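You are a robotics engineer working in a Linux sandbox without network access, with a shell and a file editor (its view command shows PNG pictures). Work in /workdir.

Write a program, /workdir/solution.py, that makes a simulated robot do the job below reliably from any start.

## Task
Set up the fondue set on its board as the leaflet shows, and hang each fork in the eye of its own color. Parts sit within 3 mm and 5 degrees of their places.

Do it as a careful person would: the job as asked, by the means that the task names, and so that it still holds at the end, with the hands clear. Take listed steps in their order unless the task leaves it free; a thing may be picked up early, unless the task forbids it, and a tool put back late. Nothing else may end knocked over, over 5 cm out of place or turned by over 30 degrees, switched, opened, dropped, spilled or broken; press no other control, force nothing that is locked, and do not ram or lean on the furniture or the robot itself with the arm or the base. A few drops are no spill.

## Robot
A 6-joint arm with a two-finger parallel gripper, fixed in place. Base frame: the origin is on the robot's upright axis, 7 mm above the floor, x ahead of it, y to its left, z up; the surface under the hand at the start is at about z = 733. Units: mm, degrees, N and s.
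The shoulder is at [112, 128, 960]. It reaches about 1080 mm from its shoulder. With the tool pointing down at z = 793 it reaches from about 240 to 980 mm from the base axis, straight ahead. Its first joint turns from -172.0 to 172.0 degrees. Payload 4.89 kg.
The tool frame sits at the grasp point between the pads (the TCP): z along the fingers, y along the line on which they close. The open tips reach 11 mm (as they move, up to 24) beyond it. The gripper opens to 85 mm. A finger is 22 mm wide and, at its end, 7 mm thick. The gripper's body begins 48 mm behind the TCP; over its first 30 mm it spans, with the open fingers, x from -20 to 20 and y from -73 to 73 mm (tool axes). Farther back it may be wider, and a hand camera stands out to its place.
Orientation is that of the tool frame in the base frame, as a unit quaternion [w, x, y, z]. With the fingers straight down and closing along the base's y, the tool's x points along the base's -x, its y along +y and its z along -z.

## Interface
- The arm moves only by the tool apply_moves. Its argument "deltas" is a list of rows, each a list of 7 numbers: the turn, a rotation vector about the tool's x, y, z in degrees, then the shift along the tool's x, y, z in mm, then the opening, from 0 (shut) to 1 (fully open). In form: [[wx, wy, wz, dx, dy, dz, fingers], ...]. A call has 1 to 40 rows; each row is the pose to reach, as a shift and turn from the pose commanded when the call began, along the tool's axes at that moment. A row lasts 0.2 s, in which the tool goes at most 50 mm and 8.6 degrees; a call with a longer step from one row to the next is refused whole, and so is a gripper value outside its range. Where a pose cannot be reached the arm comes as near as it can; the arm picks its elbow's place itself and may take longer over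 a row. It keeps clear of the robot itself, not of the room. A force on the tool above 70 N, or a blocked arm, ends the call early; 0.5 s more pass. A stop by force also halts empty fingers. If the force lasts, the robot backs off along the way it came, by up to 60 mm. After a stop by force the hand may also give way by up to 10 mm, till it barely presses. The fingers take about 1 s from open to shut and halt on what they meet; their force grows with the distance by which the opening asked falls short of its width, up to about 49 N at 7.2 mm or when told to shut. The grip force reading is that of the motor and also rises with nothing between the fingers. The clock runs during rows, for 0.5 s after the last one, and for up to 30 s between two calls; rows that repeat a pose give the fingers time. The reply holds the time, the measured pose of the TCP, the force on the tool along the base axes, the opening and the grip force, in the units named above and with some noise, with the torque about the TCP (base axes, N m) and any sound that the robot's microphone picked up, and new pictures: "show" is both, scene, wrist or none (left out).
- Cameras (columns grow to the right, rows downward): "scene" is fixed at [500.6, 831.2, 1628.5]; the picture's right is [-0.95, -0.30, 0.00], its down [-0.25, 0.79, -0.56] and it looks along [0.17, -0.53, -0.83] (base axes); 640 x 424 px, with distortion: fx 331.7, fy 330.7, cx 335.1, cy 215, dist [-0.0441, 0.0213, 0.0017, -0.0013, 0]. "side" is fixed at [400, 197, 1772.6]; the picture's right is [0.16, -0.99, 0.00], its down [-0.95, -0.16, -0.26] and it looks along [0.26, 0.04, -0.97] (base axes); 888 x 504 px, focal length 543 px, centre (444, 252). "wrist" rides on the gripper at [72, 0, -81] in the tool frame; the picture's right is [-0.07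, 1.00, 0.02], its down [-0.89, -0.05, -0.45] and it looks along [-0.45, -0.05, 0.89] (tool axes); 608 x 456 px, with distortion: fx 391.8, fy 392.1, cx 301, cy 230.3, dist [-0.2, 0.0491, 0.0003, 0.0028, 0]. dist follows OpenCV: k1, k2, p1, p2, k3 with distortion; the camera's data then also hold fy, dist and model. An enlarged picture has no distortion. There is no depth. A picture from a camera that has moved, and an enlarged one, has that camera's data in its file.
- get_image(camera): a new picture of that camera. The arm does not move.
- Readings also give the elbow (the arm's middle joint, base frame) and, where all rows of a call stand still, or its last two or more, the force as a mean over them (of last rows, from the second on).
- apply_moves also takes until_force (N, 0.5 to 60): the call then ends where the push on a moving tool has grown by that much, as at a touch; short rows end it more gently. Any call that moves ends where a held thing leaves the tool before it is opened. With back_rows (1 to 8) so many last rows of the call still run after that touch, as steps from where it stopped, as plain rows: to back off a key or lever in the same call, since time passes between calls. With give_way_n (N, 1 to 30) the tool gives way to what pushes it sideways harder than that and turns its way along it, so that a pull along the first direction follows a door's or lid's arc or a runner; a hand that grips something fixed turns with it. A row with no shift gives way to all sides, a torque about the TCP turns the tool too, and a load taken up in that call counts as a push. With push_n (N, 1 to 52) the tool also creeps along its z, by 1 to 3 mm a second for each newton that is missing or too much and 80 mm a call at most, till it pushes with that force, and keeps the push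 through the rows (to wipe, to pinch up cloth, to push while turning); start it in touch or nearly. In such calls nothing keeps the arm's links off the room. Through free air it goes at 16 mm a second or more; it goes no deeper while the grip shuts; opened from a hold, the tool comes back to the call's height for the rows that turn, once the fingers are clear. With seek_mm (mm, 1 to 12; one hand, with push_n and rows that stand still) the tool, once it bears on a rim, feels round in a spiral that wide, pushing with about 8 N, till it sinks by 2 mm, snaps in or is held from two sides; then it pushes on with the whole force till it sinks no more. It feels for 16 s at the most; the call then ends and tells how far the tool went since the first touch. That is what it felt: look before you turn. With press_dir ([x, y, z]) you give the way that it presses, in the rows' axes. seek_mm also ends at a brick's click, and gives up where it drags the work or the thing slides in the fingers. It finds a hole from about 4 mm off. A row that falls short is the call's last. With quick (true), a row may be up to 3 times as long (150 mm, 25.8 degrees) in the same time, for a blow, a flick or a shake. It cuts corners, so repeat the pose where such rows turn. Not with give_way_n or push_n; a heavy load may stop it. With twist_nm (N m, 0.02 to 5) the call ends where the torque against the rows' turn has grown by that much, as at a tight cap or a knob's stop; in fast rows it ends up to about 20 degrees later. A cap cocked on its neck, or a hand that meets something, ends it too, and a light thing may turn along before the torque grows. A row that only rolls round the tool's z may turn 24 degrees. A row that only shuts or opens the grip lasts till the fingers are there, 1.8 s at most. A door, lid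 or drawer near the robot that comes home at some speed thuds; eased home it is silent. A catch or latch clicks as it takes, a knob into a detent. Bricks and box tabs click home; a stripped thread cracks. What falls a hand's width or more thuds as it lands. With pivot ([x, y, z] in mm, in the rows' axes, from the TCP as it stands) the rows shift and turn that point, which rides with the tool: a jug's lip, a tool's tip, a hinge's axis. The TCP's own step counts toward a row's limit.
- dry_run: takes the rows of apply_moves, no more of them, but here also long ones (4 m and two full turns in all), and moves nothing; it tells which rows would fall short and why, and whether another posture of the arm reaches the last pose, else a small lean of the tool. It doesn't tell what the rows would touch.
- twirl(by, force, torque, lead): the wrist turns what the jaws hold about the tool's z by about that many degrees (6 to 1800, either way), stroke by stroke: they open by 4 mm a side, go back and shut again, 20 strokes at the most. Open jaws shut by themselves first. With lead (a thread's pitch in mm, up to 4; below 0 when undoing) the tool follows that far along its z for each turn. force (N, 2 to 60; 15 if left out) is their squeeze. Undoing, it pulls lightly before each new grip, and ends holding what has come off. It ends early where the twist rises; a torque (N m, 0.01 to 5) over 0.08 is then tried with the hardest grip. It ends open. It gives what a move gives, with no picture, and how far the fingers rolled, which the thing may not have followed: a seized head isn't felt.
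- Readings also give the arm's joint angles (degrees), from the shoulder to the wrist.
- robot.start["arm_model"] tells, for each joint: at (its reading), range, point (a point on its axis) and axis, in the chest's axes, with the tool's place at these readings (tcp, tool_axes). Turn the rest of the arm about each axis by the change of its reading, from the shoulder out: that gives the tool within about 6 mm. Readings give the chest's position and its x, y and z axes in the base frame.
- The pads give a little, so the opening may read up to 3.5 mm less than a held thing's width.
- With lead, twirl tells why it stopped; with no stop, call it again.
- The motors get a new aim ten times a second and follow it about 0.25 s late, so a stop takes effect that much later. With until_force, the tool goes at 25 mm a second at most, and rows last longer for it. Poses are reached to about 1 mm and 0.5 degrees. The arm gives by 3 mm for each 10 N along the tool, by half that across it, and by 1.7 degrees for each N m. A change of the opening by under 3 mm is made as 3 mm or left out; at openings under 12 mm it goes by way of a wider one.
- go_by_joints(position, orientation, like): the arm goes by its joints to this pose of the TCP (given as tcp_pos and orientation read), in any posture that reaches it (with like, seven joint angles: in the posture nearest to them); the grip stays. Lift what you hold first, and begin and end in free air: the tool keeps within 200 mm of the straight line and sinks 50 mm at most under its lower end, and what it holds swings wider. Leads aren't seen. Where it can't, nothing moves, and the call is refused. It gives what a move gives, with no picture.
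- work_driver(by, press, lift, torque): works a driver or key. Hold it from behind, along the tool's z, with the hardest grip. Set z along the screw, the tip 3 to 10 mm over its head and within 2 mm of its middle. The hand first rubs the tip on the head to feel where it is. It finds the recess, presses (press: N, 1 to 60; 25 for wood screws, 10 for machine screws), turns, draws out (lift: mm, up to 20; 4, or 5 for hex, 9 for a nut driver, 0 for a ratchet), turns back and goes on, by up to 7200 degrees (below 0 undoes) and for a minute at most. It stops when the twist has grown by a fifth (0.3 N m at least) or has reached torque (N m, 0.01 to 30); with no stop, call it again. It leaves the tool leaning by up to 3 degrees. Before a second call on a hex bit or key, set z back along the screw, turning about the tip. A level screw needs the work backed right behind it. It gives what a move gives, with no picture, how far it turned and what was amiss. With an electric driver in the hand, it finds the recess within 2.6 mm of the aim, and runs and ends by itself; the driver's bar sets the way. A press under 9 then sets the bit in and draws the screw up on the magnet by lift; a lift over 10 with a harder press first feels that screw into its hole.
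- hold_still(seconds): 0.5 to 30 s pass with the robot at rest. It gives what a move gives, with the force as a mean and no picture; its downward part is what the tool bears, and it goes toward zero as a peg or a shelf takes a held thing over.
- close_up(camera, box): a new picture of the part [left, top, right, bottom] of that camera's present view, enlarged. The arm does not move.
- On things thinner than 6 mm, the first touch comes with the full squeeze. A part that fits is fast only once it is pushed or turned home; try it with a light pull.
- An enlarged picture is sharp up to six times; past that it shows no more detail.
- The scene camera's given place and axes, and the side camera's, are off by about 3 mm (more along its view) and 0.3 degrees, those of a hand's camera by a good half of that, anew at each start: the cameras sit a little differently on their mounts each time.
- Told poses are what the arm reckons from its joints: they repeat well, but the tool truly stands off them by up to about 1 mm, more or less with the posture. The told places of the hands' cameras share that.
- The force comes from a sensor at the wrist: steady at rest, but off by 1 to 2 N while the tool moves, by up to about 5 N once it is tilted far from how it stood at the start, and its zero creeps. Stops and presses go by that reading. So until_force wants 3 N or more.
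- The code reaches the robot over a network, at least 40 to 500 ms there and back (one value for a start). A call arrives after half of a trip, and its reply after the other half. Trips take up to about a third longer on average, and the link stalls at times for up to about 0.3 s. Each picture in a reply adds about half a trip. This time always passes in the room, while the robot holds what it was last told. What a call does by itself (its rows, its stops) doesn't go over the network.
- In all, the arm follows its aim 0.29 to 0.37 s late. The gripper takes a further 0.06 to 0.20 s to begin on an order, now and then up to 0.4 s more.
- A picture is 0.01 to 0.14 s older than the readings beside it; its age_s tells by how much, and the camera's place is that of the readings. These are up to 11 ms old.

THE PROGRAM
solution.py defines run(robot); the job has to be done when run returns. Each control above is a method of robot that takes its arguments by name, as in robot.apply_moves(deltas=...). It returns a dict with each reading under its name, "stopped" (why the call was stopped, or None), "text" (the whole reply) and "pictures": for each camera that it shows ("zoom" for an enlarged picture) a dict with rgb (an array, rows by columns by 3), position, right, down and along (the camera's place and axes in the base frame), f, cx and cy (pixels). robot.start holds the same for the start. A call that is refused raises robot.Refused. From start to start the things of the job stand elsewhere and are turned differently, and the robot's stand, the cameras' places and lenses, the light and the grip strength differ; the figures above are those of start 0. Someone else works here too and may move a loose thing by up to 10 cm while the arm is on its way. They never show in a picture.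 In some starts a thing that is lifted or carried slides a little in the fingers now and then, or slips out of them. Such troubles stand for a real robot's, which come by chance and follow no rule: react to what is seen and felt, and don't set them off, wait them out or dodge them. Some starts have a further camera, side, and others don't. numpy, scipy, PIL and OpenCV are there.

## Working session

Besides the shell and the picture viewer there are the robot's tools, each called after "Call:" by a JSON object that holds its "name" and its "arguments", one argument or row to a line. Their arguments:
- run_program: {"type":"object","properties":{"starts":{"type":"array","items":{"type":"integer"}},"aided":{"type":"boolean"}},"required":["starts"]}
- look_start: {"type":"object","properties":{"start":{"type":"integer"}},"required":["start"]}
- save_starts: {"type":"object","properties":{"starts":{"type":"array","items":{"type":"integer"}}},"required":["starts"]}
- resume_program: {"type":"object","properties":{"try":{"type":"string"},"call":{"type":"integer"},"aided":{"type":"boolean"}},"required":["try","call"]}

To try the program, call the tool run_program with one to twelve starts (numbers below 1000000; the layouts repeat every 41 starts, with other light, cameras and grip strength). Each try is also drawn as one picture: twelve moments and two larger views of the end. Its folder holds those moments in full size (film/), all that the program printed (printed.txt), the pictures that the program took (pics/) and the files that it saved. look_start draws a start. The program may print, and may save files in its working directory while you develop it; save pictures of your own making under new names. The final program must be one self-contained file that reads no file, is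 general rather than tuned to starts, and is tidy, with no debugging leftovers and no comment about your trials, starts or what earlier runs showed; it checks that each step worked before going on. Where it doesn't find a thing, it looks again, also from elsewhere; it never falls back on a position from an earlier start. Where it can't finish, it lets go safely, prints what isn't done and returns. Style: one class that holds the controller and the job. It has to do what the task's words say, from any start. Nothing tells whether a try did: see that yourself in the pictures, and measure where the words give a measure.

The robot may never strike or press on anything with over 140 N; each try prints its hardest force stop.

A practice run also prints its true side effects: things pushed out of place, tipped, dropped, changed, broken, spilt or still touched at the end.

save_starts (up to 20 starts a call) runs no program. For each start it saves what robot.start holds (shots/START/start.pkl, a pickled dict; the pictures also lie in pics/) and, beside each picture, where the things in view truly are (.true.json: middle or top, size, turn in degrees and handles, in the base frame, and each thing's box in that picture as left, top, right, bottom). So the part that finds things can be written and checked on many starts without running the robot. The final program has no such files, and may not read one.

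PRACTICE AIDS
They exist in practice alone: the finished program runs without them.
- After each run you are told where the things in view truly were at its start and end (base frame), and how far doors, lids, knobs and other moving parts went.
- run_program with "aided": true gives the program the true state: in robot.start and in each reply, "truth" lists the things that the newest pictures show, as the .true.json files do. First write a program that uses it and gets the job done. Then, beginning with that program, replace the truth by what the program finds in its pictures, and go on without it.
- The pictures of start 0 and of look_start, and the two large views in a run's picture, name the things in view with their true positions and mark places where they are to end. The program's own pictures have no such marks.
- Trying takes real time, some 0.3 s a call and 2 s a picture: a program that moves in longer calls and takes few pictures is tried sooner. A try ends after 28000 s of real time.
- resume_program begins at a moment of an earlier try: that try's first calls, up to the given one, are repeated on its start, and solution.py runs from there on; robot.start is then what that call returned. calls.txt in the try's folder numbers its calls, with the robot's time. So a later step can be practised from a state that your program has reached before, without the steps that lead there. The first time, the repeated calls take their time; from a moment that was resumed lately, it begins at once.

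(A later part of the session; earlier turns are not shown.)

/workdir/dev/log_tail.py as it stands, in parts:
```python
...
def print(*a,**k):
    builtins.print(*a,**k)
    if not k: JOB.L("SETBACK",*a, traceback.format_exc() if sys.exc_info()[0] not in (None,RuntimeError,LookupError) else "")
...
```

```bash
cd /workdir && cat src/0_head.py src/1_arm.py src/9_run.py && cat dev/log_tail.py dev/drop_extra.py dev/ed.py
```

```text
"""Sets up the fondue set on its board and hangs each fork in the eye of its colour.

Poses are 4 x 4 matrices in the base frame (mm). The shapes of the parts are given at their
nominal size; the size of the set at hand is measured on the board.
"""
import itertools
from types import SimpleNamespace as Record

import cv2
import numpy as np
from scipy import ndimage
from scipy.spatial import cKDTree
from scipy.spatial.transform import Rotation

X, Y, Z = np.eye(3)


class FondueJob:
    """The arm's controller, the search for the parts in pictures, and the job itself."""

    FULL_GAP = 85.0
    HOVER = 55.0                            # height from which the hand comes down on a part
    POISE = 35.0                            # height over its seat at which a held part is looked at
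    ROUND = ("cup", "cover", "ring", "lid")
    SLIM = ("leg", "fork")
    SEARCH_ORDER = ("lid", "pot", "ring", "blue fork", "green fork", "yellow fork", "red fork",
                    "cover", "leg", "cup")

    def __init__(self, robot):
        self.robot = robot
        self.setbacks = (RuntimeError, ValueError, robot.Refused)   # worth another try
        self.arm = self.read_arm(robot.start)
        self.note(robot.start)
        self.aim, self.opening = self.tool.copy(), self.FULL_GAP
        pictures = robot.start["pictures"]
        self.mount = self.inverse(self.tool) @ self.camera_pose(pictures["wrist"])
        self.trim = {camera: np.eye(4) for camera in pictures}
        self.fixed = [camera for camera in pictures if camera != "wrist"]
        self.shapes = self.all_shapes()
        self.surfaces = self.all_surfaces()
        self.scale, self.table = 0.96, 738.0        # rough until the board is measured
        self.board = self.leaflet = self.held = self.hold = self.grip = None
        self.colours, self.scenery = self.COLOURS, np.zeros((0, 3))
        self.overviews = []                         # the latest views of the whole work area
        self.decoys = []                            # poses at which a part was sought in vain
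        self.bad_picks = []                         # poses of the hand at which a grip failed
        self.emptied = []                           # pieces of rack and rest whose parts are gone
        self.borders, self.fences = [], []          # planes round the table, and before walls
        self.leeway = 0                             # taken off the margins of rack, rest and walls
        self.random = np.random.default_rng(0)
        self.seats = self.all_seats()
        self.parts = [Record(kind=seat.kind, pose=None, missed=None, placed=False, fallen=False,
                             laid=False) for seat in self.seats]

    # ------------------------------------------------------------------ poses

    @staticmethod
    def pose(position=(0, 0, 0), *turns):
        """The pose at a position, turned by rotation vectors (degrees) about its own axes."""
        result = np.eye(4)
        result[:3, 3] = position
        for turn in turns:
            result[:3, :3] = result[:3, :3] @ cv2.Rodrigues(np.radians(turn, dtype=float))[0]
        return result

    @classmethod
    def turn(cls, *turns):
        return cls.pose((0, 0, 0), *turns)

    @staticmethod
    def shifted(pose, shift):
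        result = pose.copy()
        result[:3, 3] += shift
        return result

    @staticmethod
    def inverse(pose):
        return np.linalg.inv(pose)

    @staticmethod
    def apply(pose, points):
        return np.asarray(points, float) @ pose[:3, :3].T + pose[:3, 3]

    @classmethod
    def step(cls, start, end):
        """The turn (degrees) and the shift from one pose to another, in the first one's axes."""
        change = cls.inverse(start) @ end
        return Rotation.from_matrix(change[:3, :3]).as_rotvec(degrees=True), change[:3, 3]

    @classmethod
    def between(cls, start, end, share):
        turn, shift = cls.step(start, end)
        return start @ cls.pose(shift * share, turn * share)

    @staticmethod
    def heading(vector):
        return np.degrees(np.arctan2(vector[1], vector[0]))

    @staticmethod
    def direction(degrees):
        angle = np.radians(degrees)
        return np.stack([np.cos(angle), np.sin(angle), np.zeros_like(angle)], -1)

    @staticmethod
    def wrapped(angle, period=360):
        return (angle + period / 2) % period - period / 2

    @staticmethod
    def angle(a, b):
        return np.degrees(np.arccos(np.clip(np.dot(a, b), -1, 1)))

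    # ------------------------------------------------------------------ arm

    @staticmethod
    def read_arm(start):
        """Takes the lengths of the links and the joints' ranges from the arm's model."""
        model = start["arm_model"]
        point, across = np.array(model["point"]), np.array(model["axis"][1])
        tcp, along = np.array(model["tcp"]), np.array(model["axis"][6])
        hand = (tcp - point[5]) @ along
        wrist = tcp - hand * along
        links = [point[3] - point[1], point[4] - point[3], wrist - point[4]]
        upper, fore, offset = (np.linalg.norm(np.cross(link, across)) for link in links)
        return Record(base=point[0] + start["chest position"], upper=upper, fore=fore,
                      offset=offset, hand=hand, aside=(wrist - point[0]) @ across,
                      limits=np.delete(np.array(model["range"]), 2, 0))

    def joints(self, pose, bend=12):
        """The joint angles for a pose of the tool, elbow up, or None if it is out of reach."""
        arm, along = self.arm, pose[:3, 2]
        wrist = pose[:3, 3] - arm.hand * along - arm.base
        radius = np.hypot(*wrist[:2])
        if radius < 2 * arm.aside:
            return None
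        swing = self.heading(wrist) - np.degrees(np.arcsin(arm.aside / radius))
        ahead, across = self.direction(swing), self.direction(swing + 90)
        pitch = np.arctan2(along @ ahead, -along[2])
        axis = -np.cos(pitch) * ahead - np.sin(pitch) * Z
        out, up = wrist @ ahead - arm.offset * np.cos(pitch), wrist[2] + arm.offset * axis[2]
        cosine = (out ** 2 + up ** 2 - arm.upper ** 2 - arm.fore ** 2) / (2 * arm.upper * arm.fore)
        if not -0.9 < cosine < np.cos(np.radians(bend)):
            return None
        elbow = np.arccos(cosine)
        lean = np.arctan2(out, up) - np.arctan2(arm.fore * np.sin(elbow),
                                                arm.upper + arm.fore * cosine)
        roll = np.arctan2(-axis @ pose[:3, 1], axis @ pose[:3, 0])
        angles = np.array([swing, *np.degrees([lean, elbow, lean + elbow + pitch]),
                           self.angle(across, along), np.degrees(roll)])
        inside = np.all(angles > arm.limits[:, 0] + 1) and np.all(angles < arm.limits[:, 1] - 1)
        return angles if inside and 18 < angles[4] < 162 else None

    def skeleton(self, angles):
        """The tool's pose at these joint angles, and the arm's corners from shoulder to wrist."""
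        arm = self.arm
        swing, lean, elbow, pitch, yaw, roll = angles
        frame = self.pose(arm.base, swing * Z, lean * Y)
        corners = list(self.apply(frame, [arm.aside * Y, arm.aside * Y + arm.upper * Z]))
        for link in (self.pose(arm.upper * Z, elbow * Y), self.pose(arm.fore * Z, -pitch * Y),
                     self.pose(arm.aside * Y), self.pose(arm.offset * X, (90 - yaw) * X)):
            frame = frame @ link
            corners.append(frame[:3, 3])
        return frame @ self.pose(-arm.hand * Z, 180 * Y, roll * Z), np.array(corners)

    def bearing(self, point):
        """The direction in which a point lies from the arm's upright axis."""
        return self.heading(point - self.arm.base)

    def hand_pose(self, position, heading, tilt=0):
        """Fingers down and swung by tilt towards the heading, with the camera trailing."""
        return self.pose(position, heading * Z, (180 - tilt) * Y)

    def drawn_in(self, pose):
        """The pose, moved towards the arm's middle range as far as it takes to reach it."""
        outward = self.direction(self.bearing(pose[:3, 3] - self.arm.hand * pose[:3, 2]))
        far = np.hypot(*(pose[:3, 3] - self.arm.base)[:2]) > 600
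        for distance in range(0, 200, 5):
            nearer = self.shifted(pose, outward * (-distance if far else distance))
            if self.joints(nearer, bend=8) is not None:
                return nearer
        return None

    def note(self, reply):
        """Keeps the readings of a reply."""
        w, x, y, z = reply["orientation"]
        self.tool = self.pose(reply["tcp_pos"])
        self.tool[:3, :3] = Rotation.from_quat([x, y, z, w]).as_matrix()
        self.angles = np.delete(np.array(reply["joint angles"], float), 2)
        self.force = np.array(reply.get("mean force", reply["contact_force"]), float)
        self.gap = reply["finger_gap"]

    def follow(self, poses, first_gaps=(), **options):
        """Leads the tool through the poses; returns why it was stopped, or None."""
        gaps = itertools.chain(first_gaps, itertools.repeat(self.opening))
        for first in range(0, len(poses), 40):
            batch = poses[first:first + 40]
            rows = [np.r_[(*self.step(self.aim, pose), gap / self.FULL_GAP)].tolist()
                    for pose, gap in zip(batch, gaps)]
            reply = self.robot.apply_moves(deltas=rows, **options)
            self.note(reply)
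            turn, shift = self.step(batch[-1], self.tool)
            astray = np.linalg.norm(shift) > 8 or np.linalg.norm(turn) > 3
            lost = self.held and (self.gap < 0.6 * self.hold.width - 1.5
                                  or "left the tool" in (reply["stopped"] or ""))
            if reply["stopped"] or astray or lost:
                self.aim = self.tool.copy()
                if lost:
                    self.lose_part()
                return reply["stopped"] or "the arm fell short"
            free = np.linalg.norm(self.force) < 6
            self.aim = self.between(batch[-1], self.tool, 0.3 if free else 0)
        return None

    def line(self, goal, pace=30.0, **options):
        """Moves straight to a pose, by at most pace mm a row."""
        turn, shift = self.step(self.aim, goal)
        count = int(max(np.linalg.norm(shift) / pace, np.linalg.norm(turn) / 7)) + 1
        return self.follow([self.between(self.aim, goal, (i + 1) / count) for i in range(count)],
                           **options)

    def settle(self, goal, within=0.35):
        """Moves to a pose close by and corrects what the arm's friction leaves over."""
        for _ in range(4):
            self.line(goal, pace=8)
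            if np.linalg.norm((self.tool - goal)[:2, 3]) < within:
                break

    def set_fingers(self, gap):
        rows = 3 + int(abs(self.gap - gap) / 17)
        self.opening = float(np.clip(gap, 0, self.FULL_GAP))
        self.follow([self.aim] * rows)

    @staticmethod
    def tip_reach(gap):
        """How far the finger tips stand out beyond the TCP at an opening."""
        return np.sqrt(57.2 ** 2 - (gap / 2 - 5) ** 2) - 32.5



def run(robot):
    FondueJob(robot).run()

import pickle, time, sys, traceback
np.set_printoptions(suppress=True, precision=1, linewidth=200)
class Spy:
    def __init__(s, robot): s.r=robot; s.start=robot.start; s.Refused=robot.Refused; s.truth=robot.start.get('truth') or []; s.n=0; s.time=0; s.log=open('log.txt','w',buffering=1); s.cpu=0
    def __getattr__(s, n):
        def f(**k):
            r=getattr(s.r,n)(**k); s.n+=1; s.time=r.get('time',s.time)
            if r.get('truth'): names={t['name'] for t in r['truth']}; s.truth=[t for t in s.truth if t['name'] not in names]+r['truth']
            if r.get('stopped'): print(f'    #{s.n} stop', r['stopped'][:40 if 'as was asked' in r['stopped'] else 300], r.get('contact_force'), 'gap', r.get('finger_gap'), 'tcp', r.get('tcp_pos'), file=s.log)
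            return r
        return f
class Dev(FondueJob):
    def L(s,*a): print(f'#{s.robot.n} t{s.robot.time:.0f} c{time.process_time():.0f}',*a,file=s.robot.log)
    def err(s,kind,P):
        c={'cup':(0,0,14),'cover':(0,0,8.7),'ring':(0,0,8),'pot':(32,0,31.5),'lid':(0,0,19.5),'leg':(0,0,40),'board':(0,0,58)}.get(kind,(0,0,-18))
        T=[t for t in s.robot.truth if t['name'].replace('fondue ','').endswith(kind)]
        if not T or P is None: return '-'
        m=s.apply(P,np.array(c)*s.scale); t=min(T,key=lambda t:np.linalg.norm(t['centre']-m))
        s.lasterr=np.linalg.norm(m-t['centre'])
        return f"err{m-t['centre']} tilt {s.angle(P[:3,2],Z):.1f}/{t['tilt']} yaw {s.heading(P[:,0]):.0f}/{t['yaw']:.0f}"
    def fit(s,views,kind,pose,*a,**k):
        r=super().fit(views,kind,pose,*a,**k); s.lastviews=views; s.fits=getattr(s,'fits',[])[-30:]+[r]; return r
    def state(s):
        return pickle.dumps({k:v for k,v in s.__dict__.items() if k not in('robot','setbacks','shapes','surfaces','lastviews','fits','shots','overviews')})
    def snap(s,tag,state,views,things,**extra):
        name=f'{s.robot.n:03d}_{tag}'.replace(' ','_'); ims=[]
        for v in views:
            o=(255*(v.rgb[...,::-1]/255)**.75).astype(np.uint8).copy(); o[v.usable==0]=o[v.usable==0]//4*3+np.uint8([50,0,0])
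            for kind,P in things:
                if P is None: continue
                for p in s.outline(v,v.pose,*s.body(kind,P),()).pixels.round().astype(int): o[p[1],p[0]]=(255,255,0)
            ims.append(cv2.resize(o,(o.shape[1]*456//o.shape[0],456)))
        if ims: cv2.imwrite(name+'.jpg',np.hstack(ims),[1,88])
        V=[dict(v.__dict__,maps={},rgb=cv2.imencode('.jpg',v.rgb,[1,97,cv2.IMWRITE_JPEG_SAMPLING_FACTOR,cv2.IMWRITE_JPEG_SAMPLING_FACTOR_444])[1],usable=cv2.imencode('.png',v.usable)[1]) for v in views]
        pickle.dump(dict(state=state,views=V,truth=s.robot.truth,**extra),open(name+'.pkl','wb'))
    def view_of(s,*a):
        for w in getattr(s,'shots',[])[:-10]+s.overviews: w.maps={}
        v=super().view_of(*a); s.shots=getattr(s,'shots',[])[-15:]+[v]; return v
    def calibrate(s):
        s.shots=[]
        try: r=super().calibrate(); s.L('board',s.err('board',s.board),'k %.3f'%s.scale,'table %.1f'%s.table,'trim',s.trim['wrist'][:3,3]); return r
        finally: s.snap('board',s.state(),s.shots[:4],[('board',s.board)])
    def track_board(s):
        s.shots=[]; s.fits=[]; st=s.state(); b=s.board; super().track_board(); s.L('  track',[int(f.support*100) for f in s.fits],s.board is not b and s.err('board',s.board)); s.snap('track',st,s.shots,[('board',s.board)])
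    def lay_aside(s,*a):
        s.L('  lay aside'); return super().lay_aside(*a)
    def drag(s,p):
        a=s.middle(p); r=super().drag(p); s.L('  drag',r,s.middle(p)-a); return r
    def press(s,poses,**o):
        super().press(poses,**o); s.L('  press',(s.tool-poses[-1])[:3,3],'tilt %.0f'%s.angle(s.tool[:3,2],-Z),s.force)
    def explore(s):
        super().explore(); s.L('borders',[(round(s.heading(n)),round(o)) for n,o in s.borders],'fences',[round(o) for n,o in s.fences],'scenery',len(s.scenery)); s.snap('explore',s.state(),s.overviews+s.shots[-2:],[])
    def survey(s,*a):
        st=s.state(); super().survey(*a); s.snap('survey',st,a[0],[(p.kind,p.pose) for p in s.parts])
        s.L('survey missing',[p.kind for p in s.parts if p.pose is None],'leaflet',s.leaflet and round(s.leaflet.support,2),'fixed',s.fixed,'scenery',len(s.scenery),'WRONG',[p.kind for p in s.known() if s.robot.truth and s.err(p.kind,p.pose)!='-' and s.lasterr>8])
    def find(s,kind):
        s.shots=[]; st=s.state(); p=None
        try: p=super().find(kind); s.L('FIND',kind,s.err(kind,p.pose)); return p
        finally: s.snap('find_'+kind,st,s.shots,[(kind,p and p.pose)],kind=kind)
    def plan(s,part,*a,**k):
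        g=super().plan(part,*a,**k); s.L('  plan',part.kind,g and 'cost %.0f/%.0f tilt %.0f gap %.0f'%(g.cost,g.total,s.angle(g.pick[:3,2],-Z),g.gap)); return g
    def set_fingers(s,gap):
        super().set_fingers(gap)
        if gap==0: s.shut=s.gap
    def put_down(s,pose):
        p=s.held; super().put_down(pose); s.L('  put down tilt %.0f'%s.angle(p.pose[:3,2],Z),p.pose[:3,3])
    def take(s,part,grip):
        s.shots=[]; s.fits=[]; s.shut=-1
        try: super().take(part,grip)
        finally: s.L('  take',s.fits and np.array(s.fits[-1].supports)*100,s.err(part.kind,part.pose),'gap %.1f/%.1f'%(s.shut,grip.width),s.force); s.snap('take_'+part.kind,s.state(),s.shots,[(part.kind,part.pose)])
    def measure_grip(s,*a):
        s.shots=[]; s.fits=[]; st=s.state(); e=s.tool@s.grip; g=s.grip; r=super().measure_grip(*a); k=s.held.kind
        s.L('  held slid %.1f'%r,[int(f.support*100) for f in s.fits],'prior',s.err(k,e),'post',s.err(k,s.tool@s.grip)); s.snap('held_'+k,st,s.shots,[(k,s.tool@s.grip)]); return r
    def lower(s,pose,*a,**k):
        r=super().lower(pose,*a,**k); s.L('  lower short %.1f'%r,'xy',((s.tool@s.grip)-pose)[:2,3],'F',s.force); return r
    def examine(s,seat):
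        s.shots=[]; s.fits=[]; st=s.state(); part=seat.part
        try: return super().examine(seat)
        finally:
            home=s.board@s.sized(seat.pose); s.L('  examine',part.kind,part.placed,seat.done,[int(f.support*100) for f in s.fits],'off',part.pose is not None and (s.inverse(home)@part.pose)[:3,3],s.err(part.kind,part.pose))
            s.snap('exam_'+part.kind,st,s.shots,[(part.kind,part.pose)],seat=seat,index=[p is part for p in s.parts].index(True))
import builtins
def print(*a,**k):
    builtins.print(*a,**k)
    if not k: JOB.L("SETBACK",*a, traceback.format_exc() if sys.exc_info()[0] not in (None,RuntimeError,LookupError) else "")
def run(robot):
    global JOB
    s=JOB=Dev(Spy(robot))
    try: s.run()
    finally: s.L('end')

Base=Dev
class Dev(Base):
    """drops parts on their way, to practise the recovery"""
    KINDS={'leg':.5,'fork':.5,'cup':.3,'cover':.3,'ring':.3,'pot':.3,'lid':.3}
    def take(s,part,grip):
        s.rng=getattr(s,'rng',None) or np.random.default_rng(); super().take(part,grip)
        s.due=not hasattr(part,'dropped') and s.rng.random()<s.KINDS.get(part.kind.split()[-1],0); part.dropped=1
    def rise(s,h):
        if s.held and s.due and s.rng.random()<.25: s.due=0; s.dropnow=.9
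        return super().rise(h)
    def carry(s,pose):
        if s.due: s.due=0; s.dropnow=.05
        return super().carry(pose)
    def follow(s,poses,*g,**o):
        if getattr(s,'dropnow',False):
            i=int(s.rng.uniform(s.dropnow,1.0)*len(poses)); a=max(i-30,0); s.dropnow=False
            if a: super().follow(poses[:a])
            P=(poses+[poses[-1]]*6)[a:i+3]
            rows=[np.r_[(*s.step(s.aim,p),0 if j+a<i else min(1,(s.hold.width+14)/85))].tolist() for j,p in enumerate(P)]
            s.note(s.robot.apply_moves(deltas=rows)); s.aim=s.tool.copy(); s.L('DROP',s.held.kind,i,len(poses),'from',s.tool[:3,3]); s.lose_part()
        return super().follow(poses,*g,**o)
import re
def sub(f,a,b):
    p='/workdir/'+(f if '/' in f else __import__('glob').glob('src/'+f+'*')[0]); t=open(p).read(); assert t.count(a)==1,(t.count(a),a); open(p,'w').write(t.replace(a,b))
def method(name,text):
    """replace (or delete) a method wherever it is"""
    import glob
    for p in glob.glob('/workdir/src/*.py'):
        t=open(p).read(); m=re.search(r'(^    @\w+\n)?^    def %s\(.*?(?=^    (def |@|# ---|[A-Z_]+ = )|\Z)'%name,t,re.S|re.M)
        if m: open(p,'w').write(t[:m.start()]+(text.strip('\n')+'\n\n' if text else '')+t[m.end():]); return
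    raise KeyError(name)
```

```bash
cd /workdir && cat src/7_look.py
```

```text
    # ------------------------------------------------------------------ looking around

    def sized(self, pose):
        """A pose within the set, brought from the nominal size to the true one."""
        return self.shifted(pose, pose[:3, 3] * (self.scale - 1))

    def middle(self, part, pose=None):
        corners = self.body(part.kind, part.pose if pose is None else pose)[1]
        return (corners.min(0) + corners.max(0)) / 2

    def known(self, *without):
        return [part for part in self.parts
                if part.pose is not None and not any(part is other for other in without)]

    def bodies(self, *without):
        """The shapes of the board and of the parts whose places are known."""
        return [self.body("board", self.board),
                *(self.body(part.kind, part.pose) for part in self.known(*without))]

    def look(self, points, margin, swings, height=270, slant=18):
        """Views of some points by the hand's camera, from several sides."""
        views = []
        for swing in swings:
            self.travel(self.viewpoint(np.mean(points, 0), swing, height, slant), self.FULL_GAP)
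            views.append(self.close_up(points, margin))
        return views

    def board_guesses(self):
        """Rough poses of the board: from the fixed cameras, then from a sweep of the hand's."""
        ahead = self.arm.base + 600 * X
        for camera in self.fixed:
            yield self.spot_board(self.picture(camera), ahead, 900)
        start = self.bearing(self.aim[:3, 3])
        for swing in (0, 25, 50, -20):
            spot = self.arm.base + 480 * self.direction(start + swing)
            self.travel(self.hand_pose((*spot[:2], self.table + 420), start + swing))
            yield self.spot_board(self.picture(), ahead, 900)

    def find_board(self):
        """A fit of the board, and the views from which it was made."""
        for guess in filter(None, self.board_guesses()):
            views = self.look(self.body("board", guess.pose)[1], 25, (-70, 70, 0), 270, 20)
            rough = self.spot_board(views[-1], guess.pose[:3, 3], 130)
            if rough is not None:
                fit = self.fit_sized(views, "board", rough.pose, rough.size, (8, 8, 10, 2, 0.03),
                                     (10, 6, 4, 2, 1, 0.7), (2, 0.2))
                if min(fit.supports) > 0.6:
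                    return fit, views
        raise RuntimeError("the board was not found")

    def track_board(self):
        """Sees whether the board has been pushed, and if so, follows it with all that is on it."""
        views = self.look(self.body("board", self.board)[1], 110, (-60, 60), 300)
        riders = [part for part in self.parts if part.placed]

        def fit_from(pose, play, reaches):
            move = pose @ self.inverse(self.board)
            return self.fit(views, "board", pose, (play, play, 0, 0, 0, play / 2), reaches,
                            [self.body(part.kind, move @ part.pose) for part in riders])

        unmoved = fit_from(self.board, 0.3, (1.5, 1))
        if unmoved.support > 0.7:
            return
        spots = self.scan(views, "eyes", np.eye(4), self.board[:3, 3], 250)
        rough = [fit_from(pose, 8, (10, 6, 4, 2)) for _, pose in [(0, self.board), *spots]]
        best = max((fit_from(fit.pose, 2, (3, 2, 1, 0.7)) for fit in rough),
                   key=lambda fit: fit.support)
        if best.support > max(unmoved.support + 0.15, 0.55):
            for part in riders:
                part.pose = best.pose @ self.inverse(self.board) @ part.pose
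            self.board = best.pose

    def calibrate(self):
        """Measures the board, the table's height and the cameras' mounts; returns overviews."""
        def adopt(fit):
            self.board, self.scale, self.table = fit.pose, fit.size, fit.pose[2, 3]

        def refit(trim):
            fit = self.fit_sized(views, "board", self.board, self.scale, (8, 8, 10, 2, 0.03),
                                 (8, 5, 3, 2, 1, 0.7), trim)
            if fit.support < 0.65:
                raise RuntimeError("the views of the board do not agree")
            adopt(fit)
            remount(fit.trim)

        def remount(change):
            self.trim["wrist"] = self.trim["wrist"] @ change
            for view in views:
                view.pose = view.pose @ change

        first, views = self.find_board()
        adopt(first)
        self.colours = self.read_eyes(views)
        self.shapes["board"], self.seats = self.board_shape(self.colours), self.all_seats()
        overviews = self.overview()
        views += overviews
        refit((2, 0.2))
        bare = Record(**vars(overviews[0]))
        bare.usable = np.ones_like(bare.usable)
        pads = self.fit_sized([bare], "pads", bare.tool, 1, np.zeros(5), (8, 6, 4, 2, 1), (4, 0))
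        if pads.support > 0.7:                  # only the fingers tell the camera's height
            along = self.mount[2, :3]
            remount(self.pose(along * (along @ pads.trim[:3, 3])))
            refit((0, 0.1))
        self.align_fixed_cameras()
        return overviews

    def overview(self):
        """Views of the whole work area from high above."""
        centre = self.board[:3, 3]
        frame = self.pose(centre + 380 * Z, self.bearing(centre) * Z)
        views = []
        stations = ((-190, -230, -12, -12), (-100, -200, -70, 0), (50, -230, -12, -5),
                    (50, 20, 0, -5), (-190, 20, 0, -12), (-190, 270, 13, -12),
                    (50, 270, 13, -5), (80, 440, 22, 8), (-60, 440, 22, 5))
        for x, y, heading, tilt in stations:
            pose = self.drawn_in(frame @ self.hand_pose((x, y, 0), heading, tilt))
            if pose is not None and min(self.room(pose, self.FULL_GAP, self.obstacles())) > 15:
                self.travel(pose, self.FULL_GAP)
                views.append(self.picture())
        return views

    def survey(self, views):
        """Notes where the loose parts lie."""
        self.overviews = views
        for part in self.parts:
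            part.pose = part.pose if part.placed else None
        for fallen, kind in itertools.product((False, True), self.SEARCH_ORDER):
            self.identify(self.loose(kind, fallen), views, self.board[:3, 3], 680)

    def explore(self):
        """Finds the board, the leaflet, the parts, the table's borders and other tall things."""
        overviews = self.calibrate()
        views = overviews + [self.picture(camera) for camera in self.trim if camera != "wrist"]
        self.leaflet = self.spot_leaflet(views)
        self.survey(overviews)
        spots = [self.middle(part) for part in self.known()]
        spots += list(self.apply(self.board, self.box_corners((-110, 110), (-80, 80), (0,))))
        heading = self.bearing(self.board[:3, 3]) - 90
        if self.leaflet:
            pose, size = self.leaflet.pose, self.leaflet.size
            heading = self.heading(pose[:, 0])
            spots += list(self.apply(pose, [180 * X, -180 * X]))
            self.scenery = self.apply(pose, self.surfaces["leaflet"] * size)
        self.scenery = np.r_[self.scenery, self.tall_things(views)]
        self.find_borders(views, spots, heading - 90)

    def table_edge(self, views, spots, normal, margin):
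        """The clearest edge more than a margin beyond the spots: its clarity and its offset."""
        along = np.cross(Z, normal)
        offsets = np.sort(spots @ normal)[-2] + np.arange(margin, 480, 3)
        lengths = np.linspace(*np.sort(spots @ along)[[1, -2]], 40)
        grid = offsets[:, None, None] * normal + lengths[:, None] * along + self.table * Z
        hits, seen = 0, 20
        for view in views:
            pixels = self.project(view, grid)
            colours = self.sample(self.tone_map(view, "rgb"), pixels)
            usable = ndimage.minimum_filter1d(self.sample(view.usable, pixels), 5, axis=0)
            slopes = np.gradient(colours, axis=0) * usable[..., None]
            slopes /= np.maximum(np.linalg.norm(slopes, axis=2, keepdims=True), 0.04)
            hits, seen = hits + np.linalg.norm(slopes.sum(1), axis=1), seen + usable.sum(1)
        clarity = hits / seen
        return clarity.max(), offsets[np.argmax(clarity > 0.85 * clarity.max())] + 3

    def find_borders(self, views, spots, front):
        """Notes the table's edges around the spots; a wall may stand behind each of its ends."""
        sides = [self.direction(front + turn + np.arange(0, 360, 90)) for turn in range(-30, 31)]
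        edges = [[self.table_edge(views, spots, *side) for side in zip(four, (8, 90, 8, 90))]
                 for four in sides]
        best = np.argmax(np.sum(np.array(edges)[..., 0] ** 2, 1))
        for side, (normal, (clarity, edge)) in enumerate(zip(sides[best], edges[best])):
            last, shows = np.max(spots @ normal), clarity > 0.5
            self.borders.append((normal, edge if shows and side != 2 else last + 30))
            if side % 2:
                self.fences.append((normal, edge + 5 if shows else last + 400))

    def align_fixed_cameras(self):
        """Corrects the fixed cameras' poses on the board; those that see it badly are left out."""
        for camera in list(self.fixed):
            view = self.close_up(self.body("board", self.board)[1], 25, camera)
            fit = self.fit_sized([view], "board", self.board, self.scale, np.zeros(5),
                                 (18, 12, 8, 4, 2, 1), (4, 0.35))
            self.trim[camera] = self.trim[camera] @ fit.trim
            if fit.support < 0.6:
                self.fixed.remove(camera)

    def tall_things(self, views):
        """Points on tall coloured things that are no parts of the set."""
        steps = np.arange(-750, 750, 7)
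        spots = self.board[:3, 3] + self.box_corners(steps, steps, (0,))
        spots = spots[cKDTree(self.obstacles()[:, :2]).query(spots[:, :2])[0] > 45]
        seen = hits = 0
        for view in views:
            marks = [self.tone_map(view, colour) > 0.05 for colour in self.COLOURS]
            own = self.paint(view, view.pose, self.bodies()) >= self.TONES.index("vivid")
            foreign = (np.any([mark * (mark.mean() < 0.15) for mark in marks], 0)
                       & ~ndimage.binary_dilation(own, iterations=5)).astype(np.uint8)
            for height in (45, 70, 95):
                pixels = self.project(view, spots + height * Z)
                usable = self.sample(view.usable, pixels).astype(int)
                seen, hits = seen + usable, hits + usable * self.sample(foreign, pixels)
        column = self.box_corners((-6, 6), (-6, 6), range(20, 125, 8))
        return (spots[(seen >= 6) & (hits > 0.7 * seen), None] + column).reshape(-1, 3)

    def rests(self, kind):
        """How a kind of part lies at first and how after a fall, each with its pose's play."""
        if kind.endswith("fork"):
            rests = [(self.pose(20.5 * Z, 90 * X), (5, 5, 2, 3, 0, 8)),
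                     (self.pose(6.5 * Z, 90 * X), (5, 5, 0.2, 0.2, 0, 8))]
        elif kind == "leg":
            rests = [(self.pose(5 * Z), (5, 5, 0, 0.3, 0, 12)),
                     (self.pose(), (5, 5, 0, 0.3, 0, 12)),
                     (self.pose(3 * Z, 90 * X), (5, 5, 0.2, 0.2, 0.2, 10)),
                     (self.pose(12 * Z, 90 * X, 90 * Z), (5, 5, 0.2, 0.2, 0.2, 10)),
                     (self.pose(19 * Z, 90 * X), (5, 5, 3, 6, 3, 10)),
                     (self.pose(28 * Z, 90 * X, 90 * Z), (5, 5, 1, 1, 1, 10))]
        else:
            turn = 0 if kind in self.ROUND else 8
            rests = [(self.pose(), (5, 5, 0, 0, 0, turn)),
                     (self.pose(16 * Z), (5, 5, 4, 6, 6, turn))]
        return [(self.sized(rest), play) for rest, play in rests]

    def candidates(self, parts, views, centre, radius):
        """Fits to all that might be one of some like parts, around a place."""
        kind, others, found = parts[0].kind, self.bodies(*parts), []
        veiled = [self.veiled(view, kind, others) for view in views] if parts[0].fallen else views
        for rest, play in self.rests(kind):
            spots = self.scan(veiled, kind, rest, centre, radius)
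            found += self.detect(views, kind, spots, play, others)
            if not parts[0].fallen:
                return found
        found, free = self.borne(parts[0], views, found), (5, 5, 5, 10, 10, 10)
        if views is not self.overviews:
            spots = self.rummage(veiled, kind, centre, radius)
            spots += [(0.5, part.pose) for part in parts if part.pose is not None]
            spots += [(0.6, self.home(seat) @ change) for seat in self.seats
                      if seat.kind == kind and not seat.done
                      and np.linalg.norm((self.home(seat)[:3, 3] - centre)[:2]) < radius
                      for change in [np.eye(4), *self.tippings()]]
            found += self.borne(parts[0], views, self.detect(views, kind, spots, free, others))
            spots = [(0.9 * fit.match, fit.pose @ change) for change in self.lookalikes(kind)
                     for fit in sorted(found, key=lambda fit: fit.score)[-1:]]
            found += self.borne(parts[0], views, self.detect(views, kind, spots, free, others))
        return found

    def borne(self, part, views, fits):
        """The fits, marked down where the part floats, sinks in, is overturned or hardly shows."""
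        tree = cKDTree(self.obstacles(without=part))
        for fit in fits:
            points = self.cloud(part, fit.pose)[::5]
            height = np.min(points[:, 2] - 15 * self.on_board(points, -6)) - self.table
            gap = min(height, tree.query(points, distance_upper_bound=40)[0].min() - 4)
            if not self.holder(part.kind, fit.pose):
                whole = self.fit(views, part.kind, fit.pose, np.full(6, 0.01), (1,)).seen
                fit.support *= min(sum(fit.seen) / (0.6 * sum(whole) + 1), 1)
                fit.score = fit.match * fit.support ** 2 / (1 + max(gap / 10, -height / 3, 0) ** 2)
            fit.pose[2, 3] -= min(height, 0)
            fit.support *= height > -8
            if not part.kind.endswith(self.SLIM):
                fit.score *= 0.7 + 0.3 * fit.pose[2, 2]
        return fits

    def on_board(self, points, margin=0):
        local = self.apply(self.inverse(self.board), points)[..., :2] / self.scale
        return np.all(np.abs(local) < np.add((125, 90), margin), -1)

    def tippings(self):
        return [self.pose(3 * Z, 15 * self.direction(a)) for a in range(0, 360, 45)]

    def lookalikes(self, kind):
        """Changes of a part's pose after which it looks much the same."""
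        if kind.endswith("fork"):
            return [self.pose(shift * Z, roll * Z)
                    for shift in (0, 15) for roll in range(0, 180, 30)]
        if kind == "leg":
            return [end @ self.turn(roll * Z) for roll in range(0, 180, 45)
                    for end in (np.eye(4), self.pose(80 * self.scale * Z, 180 * Y))]
        return self.tippings()

    def loose(self, kind, *fallen):
        return [part for part in self.parts
                if part.kind == kind and not part.placed and part.fallen in fallen]

    def identify(self, parts, views, centre, radius, least=0.25):
        """Renews the poses of some like parts around a place; returns those that were seen.

        At least so large a share of a part's outline has to show in the views.
        """
        def apart(pose, point):
            return 15 if pose is None else np.linalg.norm((pose[:3, 3] - point)[:2])

        def promise(fit):
            return fit.score * 0.4 ** sum(apart(pose, fit.pose[:3, 3]) < 12 for pose in self.decoys)

        if not any(apart(part.pose, centre) < radius for part in parts):
            return []
        fits = [fit for fit in self.candidates(parts, views, centre, radius)
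                if fit.support > least and fit.match * fit.support > 0.37 * least]
        seen = []
        for fit in sorted(fits, key=promise, reverse=True):
            stray = seen and apart(seen[0].pose, fit.pose[:3, 3]) > 100
            if parts and not stray and self.vacant(parts, fit.pose):
                part, *parts = sorted(parts, key=lambda part: apart(part.pose, fit.pose[:3, 3]))
                part.pose = fit.pose
                part.fallen = part.fallen and not self.holder(part.kind, part.pose)
                seen.append(part)
        return seen

    def vacant(self, parts, pose):
        """Whether one of some like parts could be at a pose, given where the other things are."""
        kind, fallen, middle = parts[0].kind, parts[0].fallen, self.middle(parts[0], pose)
        if self.on_board(middle, 4) and not fallen:
            return False
        radius = {"pot": 60, "lid": 55, "ring": 58, "cup": 30, "cover": 30}
        return all(np.linalg.norm((middle - self.middle(other))[:2])
                   > max(radius.get(other.kind, 17), radius.get(kind, 17))
                   for other in self.known(*parts) if other.kind == kind or not fallen)

    def search(self, part, count):
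        """Seeks a missing part: by turns where it was missed, around the board and everywhere."""
        part.fallen, centre = True, (part.missed, self.board[:3, 3], None)[count % 3]
        if centre is None:
            self.survey(self.overview())
        else:
            swings = self.random.uniform(-12, 12) + np.array([50, 0, -50])
            self.identify([part], self.look([centre], 300, swings, 360, 24), centre, 220, 0.4)

    def confirm(self, part):
        """Looks closely at a part; returns whether it was seen well, where it was thought to be."""
        kind, least = part.kind, 0.58 if part.kind == "leg" else 0.45
        centre, corners = self.middle(part), self.body(kind, part.pose)[1]
        swings, slant, margin, radius = np.array([-30, 30]), 18, 40, 60
        if self.holder(kind, part.pose):
            across = self.wrapped(self.heading(part.pose[:, 0]) - self.bearing(centre), 180)
            swings, margin, radius = swings + 0.7 * across, 75, 90
        elif part.fallen:
            swings, slant = self.random.uniform(-12, 12) + np.array([-60, 0, 60]), 26
        views = self.look(corners, margin, swings, slant=slant)
        seen = self.identify(self.loose(kind, part.fallen), views, centre, radius, least)
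        if not any(other is part for other in seen):
            self.decoys.append(part.pose)
            part.pose, part.fallen = None, True
            part.missed = centre if part.missed is None else part.missed
            return False
        for other in self.SEARCH_ORDER:
            if other != kind and other.split()[-1] == kind.split()[-1]:
                self.identify(self.loose(other, False), views, centre, 75, least)
        return np.linalg.norm(self.middle(part) - centre) < 0.6 * margin

    def find(self, kind):
        """A loose part of a kind, whose pose has just been measured; fallen ones come first."""
        loose, searches = self.loose(kind, False, True), 0
        for _ in range(24):
            known = [part for part in loose if part.pose is not None]
            lost = [part for part in loose if part.pose is None and (part.fallen or not known)]
            if lost and (searches < 3 or not known):
                self.search(lost[0], searches)
                searches += 1
                continue
            part = min(known, key=lambda part: (not part.fallen, np.hypot(*part.pose[:2, 3])))
            if self.confirm(part):
                part.missed = None
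                return part
        raise LookupError(f"the {kind} was not found")
```

```bash
cd /workdir && cat src/2_cam.py src/3_shapes.py | grep -n -A14 "def tip_height\|def finger_blocks" ; ls; ls tries 2>/dev/null | tail -12; grep -n "yellow" -A12 tries/025_start31/log.txt | sed -n 1,90p | cut -c1-220
```

```text
78:    def finger_blocks(self, gap):
79-        """Convex blocks round the pads, fingers, links and palm, as corners in the tool's frame."""
80-        tip, inner = self.tip_reach(gap), gap / 2
81-        knuckle = self.box_corners((-19, 19), (inner, inner + 32), (tip - 56, tip - 42))
82-        blocks = [self.box_corners((-11, 11), (inner, inner + 7.5), (tip - 38, tip)),
83-                  self.box_corners((-8, 8), (inner + 7, inner + 15), (tip - 38, tip - 6.5)),
84-                  self.box_corners((-19, 19), (inner, inner + 15), (tip - 56, tip - 37)),
85-                  np.r_[knuckle, self.box_corners((-19, 19), (6, 63 + gap / 8), (-62, -88))]]
86-        palm = self.box_corners((-19, 19), (-30, 30), (-88, -48))
87-        return [block * (1, side, 1) for block in blocks for side in (1, -1)] + [palm]
88-
89:    def tip_height(self, pose, gap):
90-        return self.apply(pose, np.concatenate(self.finger_blocks(gap)))[:, 2].min()
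91-
92-    def mask_robot(self, view):
93-        blocks = [self.apply(view.tool, block) for block in self.finger_blocks(self.gap)]
94-        hidden = np.zeros_like(view.usable)
95-        for block in blocks:
96-            hull = cv2.convexHull(self.project(view, block).round().astype(np.int32))
97-            cv2.fillConvexPoly(hidden, hull, 1)
98-            cv2.polylines(hidden, [hull], True, 1,
99-                          int(min(3 / self.pixel_size(view, view.tool[:3, 3]), 80)) + 2)
100-        if view.camera != "wrist":
101-            chain = np.r_[self.skeleton(self.angles)[1],
102-                          self.apply(view.tool, [-105 * Z, self.mount[:3, 3] - 15 * Z])]
103-            for a, b, radius in zip(chain, chain[1:], (75, 75, 60, 62, 62, 48, 30)):
__pycache__
dev
pics
runs
shots
solution.py
src
start0
vgrep: tries/025_start31/log.txt: No such file or directory
```

```bash
cd /workdir && ls runs | tail -12; grep -n "plan yellow" -A9 runs/025_start31/log.txt | sed -n 1,70p | cut -c1-200; df -h . | tail -1
```

```text
024_start37
024_start38
024_start39
024_start5
025_start10
025_start24
025_start28
025_start31
025_start32
025_start7
025_start8
025_start9
276:#939 t3103 c831   plan yellow fork cost 17/25 tilt 14 gap 27
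277-#946 t3126 c831   take [92.1] err[0.6 0.5 1. ] tilt 88.9/90 yaw -18/-18 gap 12.4/12.6 [-0.3 -0.6  0.3]
278-#950 t3138 c832   held slid 1.0 [86, 81, 78, 79, 67, 53] prior err[-0.8 -0.1 -1.2] tilt 0.2/1 yaw 57/57 post err[-0.6 -0.8 -1.1] tilt 0.1/1 yaw 57/57
279-#955 t3152 c832   lower short 28.4 xy [-0.1 -0.4] F [ 0.7 -1.   1.8]
280-#958 t3154 c833   held slid 0.5 [88, 77, 75, 75, 65, 52] prior err[-0.2  0.1 -1.1] tilt 0.1/1 yaw 56/56 post err[ 0.1 -0.1 -0.9] tilt 0.2/1 yaw 56/56
281-#963 t3169 c833   lower short 26.8 xy [ 0.1 -0.1] F [ 0.9 -0.8  1. ]
282-#964 t3182 c833   press [ 0.2  0.  -0.9] tilt 75 [ 0.9 -1.   1.3]
283-#965 t3183 c833   lower short 25.8 xy [0. 0.] F [ 1.1 -1.   1.4]
284-#968 t3186 c833   held slid 1.5 [78, 83, 72, 72, 72, 51] prior err[-0.1 -0.6 -1. ] tilt 0.3/1 yaw 57/57 post err[ 0.9 -0.8 -0.7] tilt 0.6/1 yaw 57/57
285-#973 t3200 c833   lower short 31.4 xy [-0.1 -0.4] F [ 1.  -0.5  1.8]
--
292:#999 t3278 c843   plan yellow fork cost 42/49 tilt 15 gap 27
293-#1006 t3306 c843   take [91.2] err[0.8 0.8 0.7] tilt 89.8/90 yaw -18/-18 gap 12.4/12.6 [-0.  -0.6  0.5]
294-#1010 t3317 c844   held slid 2.6 [85, 73, 79, 79, 60, 45] prior err[-1.6  0.9 -1.6] tilt 0.4/1 yaw 57/57 post err[-0.7 -0.1 -1.3] tilt 1.3/1 yaw 57/57
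295-#1013 t3320 c844   held slid 0.2 [83, 93] prior err[-0.8 -0.4 -0.9] tilt 0.4/1 yaw 56/57 post err[-0.8 -0.4 -0.8] tilt 0.4/1 yaw 56/57
296-#1018 t3334 c845   lower short 31.5 xy [-0.3  0.4] F [ 0.8 -0.5  1.6]
297-#1021 t3337 c845   held slid 0.3 [80, 90] prior err[-0.5 -0.5 -1. ] tilt 0.1/1 yaw 56/56 post err[-0.3 -0.7 -1. ] tilt 0.2/1 yaw 56/56
298-#1026 t3350 c845   lower short 31.4 xy [0.1 0.3] F [ 1.4 -0.3  1.5]
299-#1027 t3364 c845   press [0.  0.  0.1] tilt 76 [ 1.4 -0.3  1.5]
300-#1028 t3365 c845   lower short 31.5 xy [0. 0.] F [ 1.5 -0.5  1.6]
301-#1031 t3368 c845   held slid 0.2 [84, 91] prior err[-0.7 -0.6 -0.8] tilt 0.5/0 yaw 56/57 post err[-0.5 -0.4 -0.8] tilt 0.4/0 yaw 56/57
--
310:#1062 t3459 c856   plan yellow fork cost 69/80 tilt 21 gap 27
311-#1072 t3490 c856   take [91.5] err[-0.4  1.4  1.5] tilt 95.6/97 yaw -17/-17 gap 12.8/12.6 [ 0.5 -0.2  0.5]
312-#1076 t3501 c857   held slid 3.7 [83, 67, 78, 78, 61, 33] prior err[-0.4  1.2 -1.5] tilt 0.2/2 yaw 56/56 post err[ 0.1 -0.1 -0.6] tilt 1.9/2 yaw 56/56
313-#1079 t3504 c857   held slid 0.4 [81, 87] prior err[-0.7 -0.9 -0.8] tilt 0.3/0 yaw 56/56 post err[-0.7 -0.6 -0.8] tilt 0.2/0 yaw 56/56
314-#1084 t3517 c857   lower short 38.8 xy [0.1 0.1] F [ 1.  -0.8  1.8]
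315-#1087 t3520 c857   held slid 0.3 [82, 91] prior err[-0.4  0.  -0.7] tilt 0.2/0 yaw 56/56 post err[-0.3  0.1 -0.8] tilt 0.3/0 yaw 57/56
316-#1092 t3533 c857   lower short 38.6 xy [ 0.1 -0.2] F [ 1.2 -0.9  2.1]
317-#1093 t3546 c857   press [ 0.  -0.2 -1.9] tilt 77 [ 1.1 -0.7  1.7]
318-#1094 t3547 c857   lower short 36.7 xy [0. 0.] F [ 1.  -0.4  1.6]
319-#1097 t3550 c858   held slid 0.3 [80, 90] prior err[-1. -0. -1.] tilt 0.1/1 yaw 57/57 post err[-0.8 -0.2 -1. ] tilt 0.1/1 yaw 57/57
--
328:#1125 t3637 c868   plan yellow fork cost 93/106 tilt 21 gap 27
329-#1132 t3665 c868   take [91.8] err[0.2 0.9 1.8] tilt 96.1/97 yaw -17/-17 gap 12.4/12.6 [ 0.9 -0.3  1.2]
330-#1136 t3676 c869   held slid 3.2 [82, 67, 75, 75, 58, 58] prior err[-1.7  0.7 -1.7] tilt 0.3/1 yaw 57/57 post err[-0.8 -0.5 -1.1] tilt 1.4/1 yaw 56/57
331-#1139 t3679 c869   held slid 0.7 [81, 87] prior err[-0.8 -0.3 -0.7] tilt 0.2/0 yaw 57/57 post err[-0.7  0.  -0.9] tilt 0.1/0 yaw 57/57
332-#1141 t3689 c869   lower short 35.5 xy [-0.  -0.2] F [ 1.4 -0.4  2. ]
333-#1144 t3692 c869   held slid 0.5 [81, 88] prior err[-0.1 -0.1  0.5] tilt 0.3/0 yaw 56/57 post err[-0.5 -0.1  0.5] tilt 0.3/0 yaw 56/57
334-#1149 t3705 c869   lower short 35.8 xy [-0.4  0.3] F [ 1.5 -0.8  2. ]
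335-#1150 t3718 c869   press [ 0.2  0.2 -0.9] tilt 76 [ 1.1 -0.4  1.8]
336-#1151 t3720 c869   lower short 34.9 xy [ 0.  -0.1] F [ 0.9 -0.2  1.6]
337-#1154 t3722 c869   held slid 0.2 [87, 88] prior err[-0.8 -0.4  0.3] tilt 0.3/0 yaw 56/56 post err[-0.9 -0.5  0.4] tilt 0.3/0 yaw 56/56
--
345:#1182 t3810 c880   plan yellow fork None
346-#1182 t3810 c880   lay aside
347:#1182 t3810 c886   plan yellow fork cost 24/73 tilt 2 gap 17
348-#1190 t3845 c886   take [84.2] err[ 1.1 -0.2  1.3] tilt 97.3/95 yaw -17/-31 gap 0.0/2.9 [ 0.3 -0.3  1.3]
349-#1190 t3845 c886 SETBACK yellow fork: the fingers did not close on it 
350-#1195 t3859 c886   track [87] False
351-#1201 t3874 c889 FIND yellow fork err[0.1 0.8 0.8] tilt 96.7/97 yaw -31/-31
352-#1205 t3888 c889   examine lid True True [96, 97] off [ 0.4  0.2 -0.1] err[ 0.3 -0.5 -0.2] tilt 0.2/0 yaw -15/-108
353-#1211 t3902 c891 FIND yellow fork err[0.3 0.9 0.5] tilt 96.5/97 yaw -31/-31
354:#1211 t3902 c893   plan yellow fork cost 105/115 tilt 36 gap 27
355-#1218 t3929 c893   take [92.] err[0.2 1.  0.5] tilt 96.5/97 yaw -31/-31 gap 12.4/12.6 [ 0.2 -0.3  0.4]
356-#1222 t3940 c894   held slid 0.2 [87, 74, 73, 74, 51, 50] prior err[-0.6  0.4 -1. ] tilt 0.1/1 yaw 57/57 post err[-0.7  0.3 -0.8] tilt 0.1/1 yaw 57/57
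357-    #1228 stop stopped in row 2: the force on the tool  [0.5, 0.0, 3.2] gap 12.4 tcp [447.5, -360.7, 880.1]
358-#1228 t3957 c894   lower short -0.3 xy [-0.4  0.1] F [0.5 0.  3.2]
359-#1234 t3974 c894   examine yellow fork True True [87, 96] off [-0.2  1.   0.1] err[ 0.2 -0.5 -0.5] tilt 0.2/0 yaw 57/57
360-#1238 t3984 c894 FIND red fork err[ 0.7 -0.3  0.8] tilt 90.0/90 yaw -21/-21
361-#1238 t3984 c895   plan red fork cost 8/14 tilt 30 gap 27
362-#1245 t4005 c895   take [87.] err[-0.3 -0.4  0.8] tilt 90.0/90 yaw -21/-21 gap 12.4/12.6 [0.9 0.1 0.7]
363-#1248 t4016 c896 DROP red fork 34 35 from [ 422.7 -345.2 1000.3]
/dev/vda        252G  9.6G   72G  12% /
```

```bash
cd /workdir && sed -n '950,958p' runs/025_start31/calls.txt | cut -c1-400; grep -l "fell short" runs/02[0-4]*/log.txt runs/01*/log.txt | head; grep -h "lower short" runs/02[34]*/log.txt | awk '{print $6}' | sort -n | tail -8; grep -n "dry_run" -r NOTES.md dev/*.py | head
```

```text
950 3138.5 s close_up
951 3140.9 s apply_moves
952 3142.1 s apply_moves
953 3143.3 s apply_moves
954 3144.5 s apply_moves
955 3151.6 s apply_moves
956 3154.4 s apply_moves
957 3154.8 s get_image
958 3155.4 s close_up
runs/018_start3/log.txt
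1.7
1.8
1.9
1.9
2.3
2.6
3.2
9.5
```

```bash
cd /workdir && cat > dev/x2_tail.py <<'EOF'

def run(robot):
    np.set_printoptions(suppress=True, precision=1, linewidth=200)
    r=robot.start
    w,x,y,z=r['orientation']; R=Rotation.from_quat([x,y,z,w]).as_matrix()
    print(r['tcp_pos'], r['joint angles'], r['elbow'])
    rows=[[0,0,0,*(R.T@(-Z*d)).tolist(),0] for d in np.arange(10,111,10)]
    d=robot.dry_run(deltas=rows); print({k:v for k,v in d.items() if k!='pictures'})
    rows=[[0,0,0,*(R.T@(-Z*d)).tolist(),0] for d in np.arange(2.5,100.1,2.5)]
    d=robot.apply_moves(deltas=rows, until_force=6, show='scene'); print(d['text'])
EOF
cat src/0_head.py dev/x2_tail.py > solution.py; python3 -m py_compile solution.py
```

```text
(no output)
```

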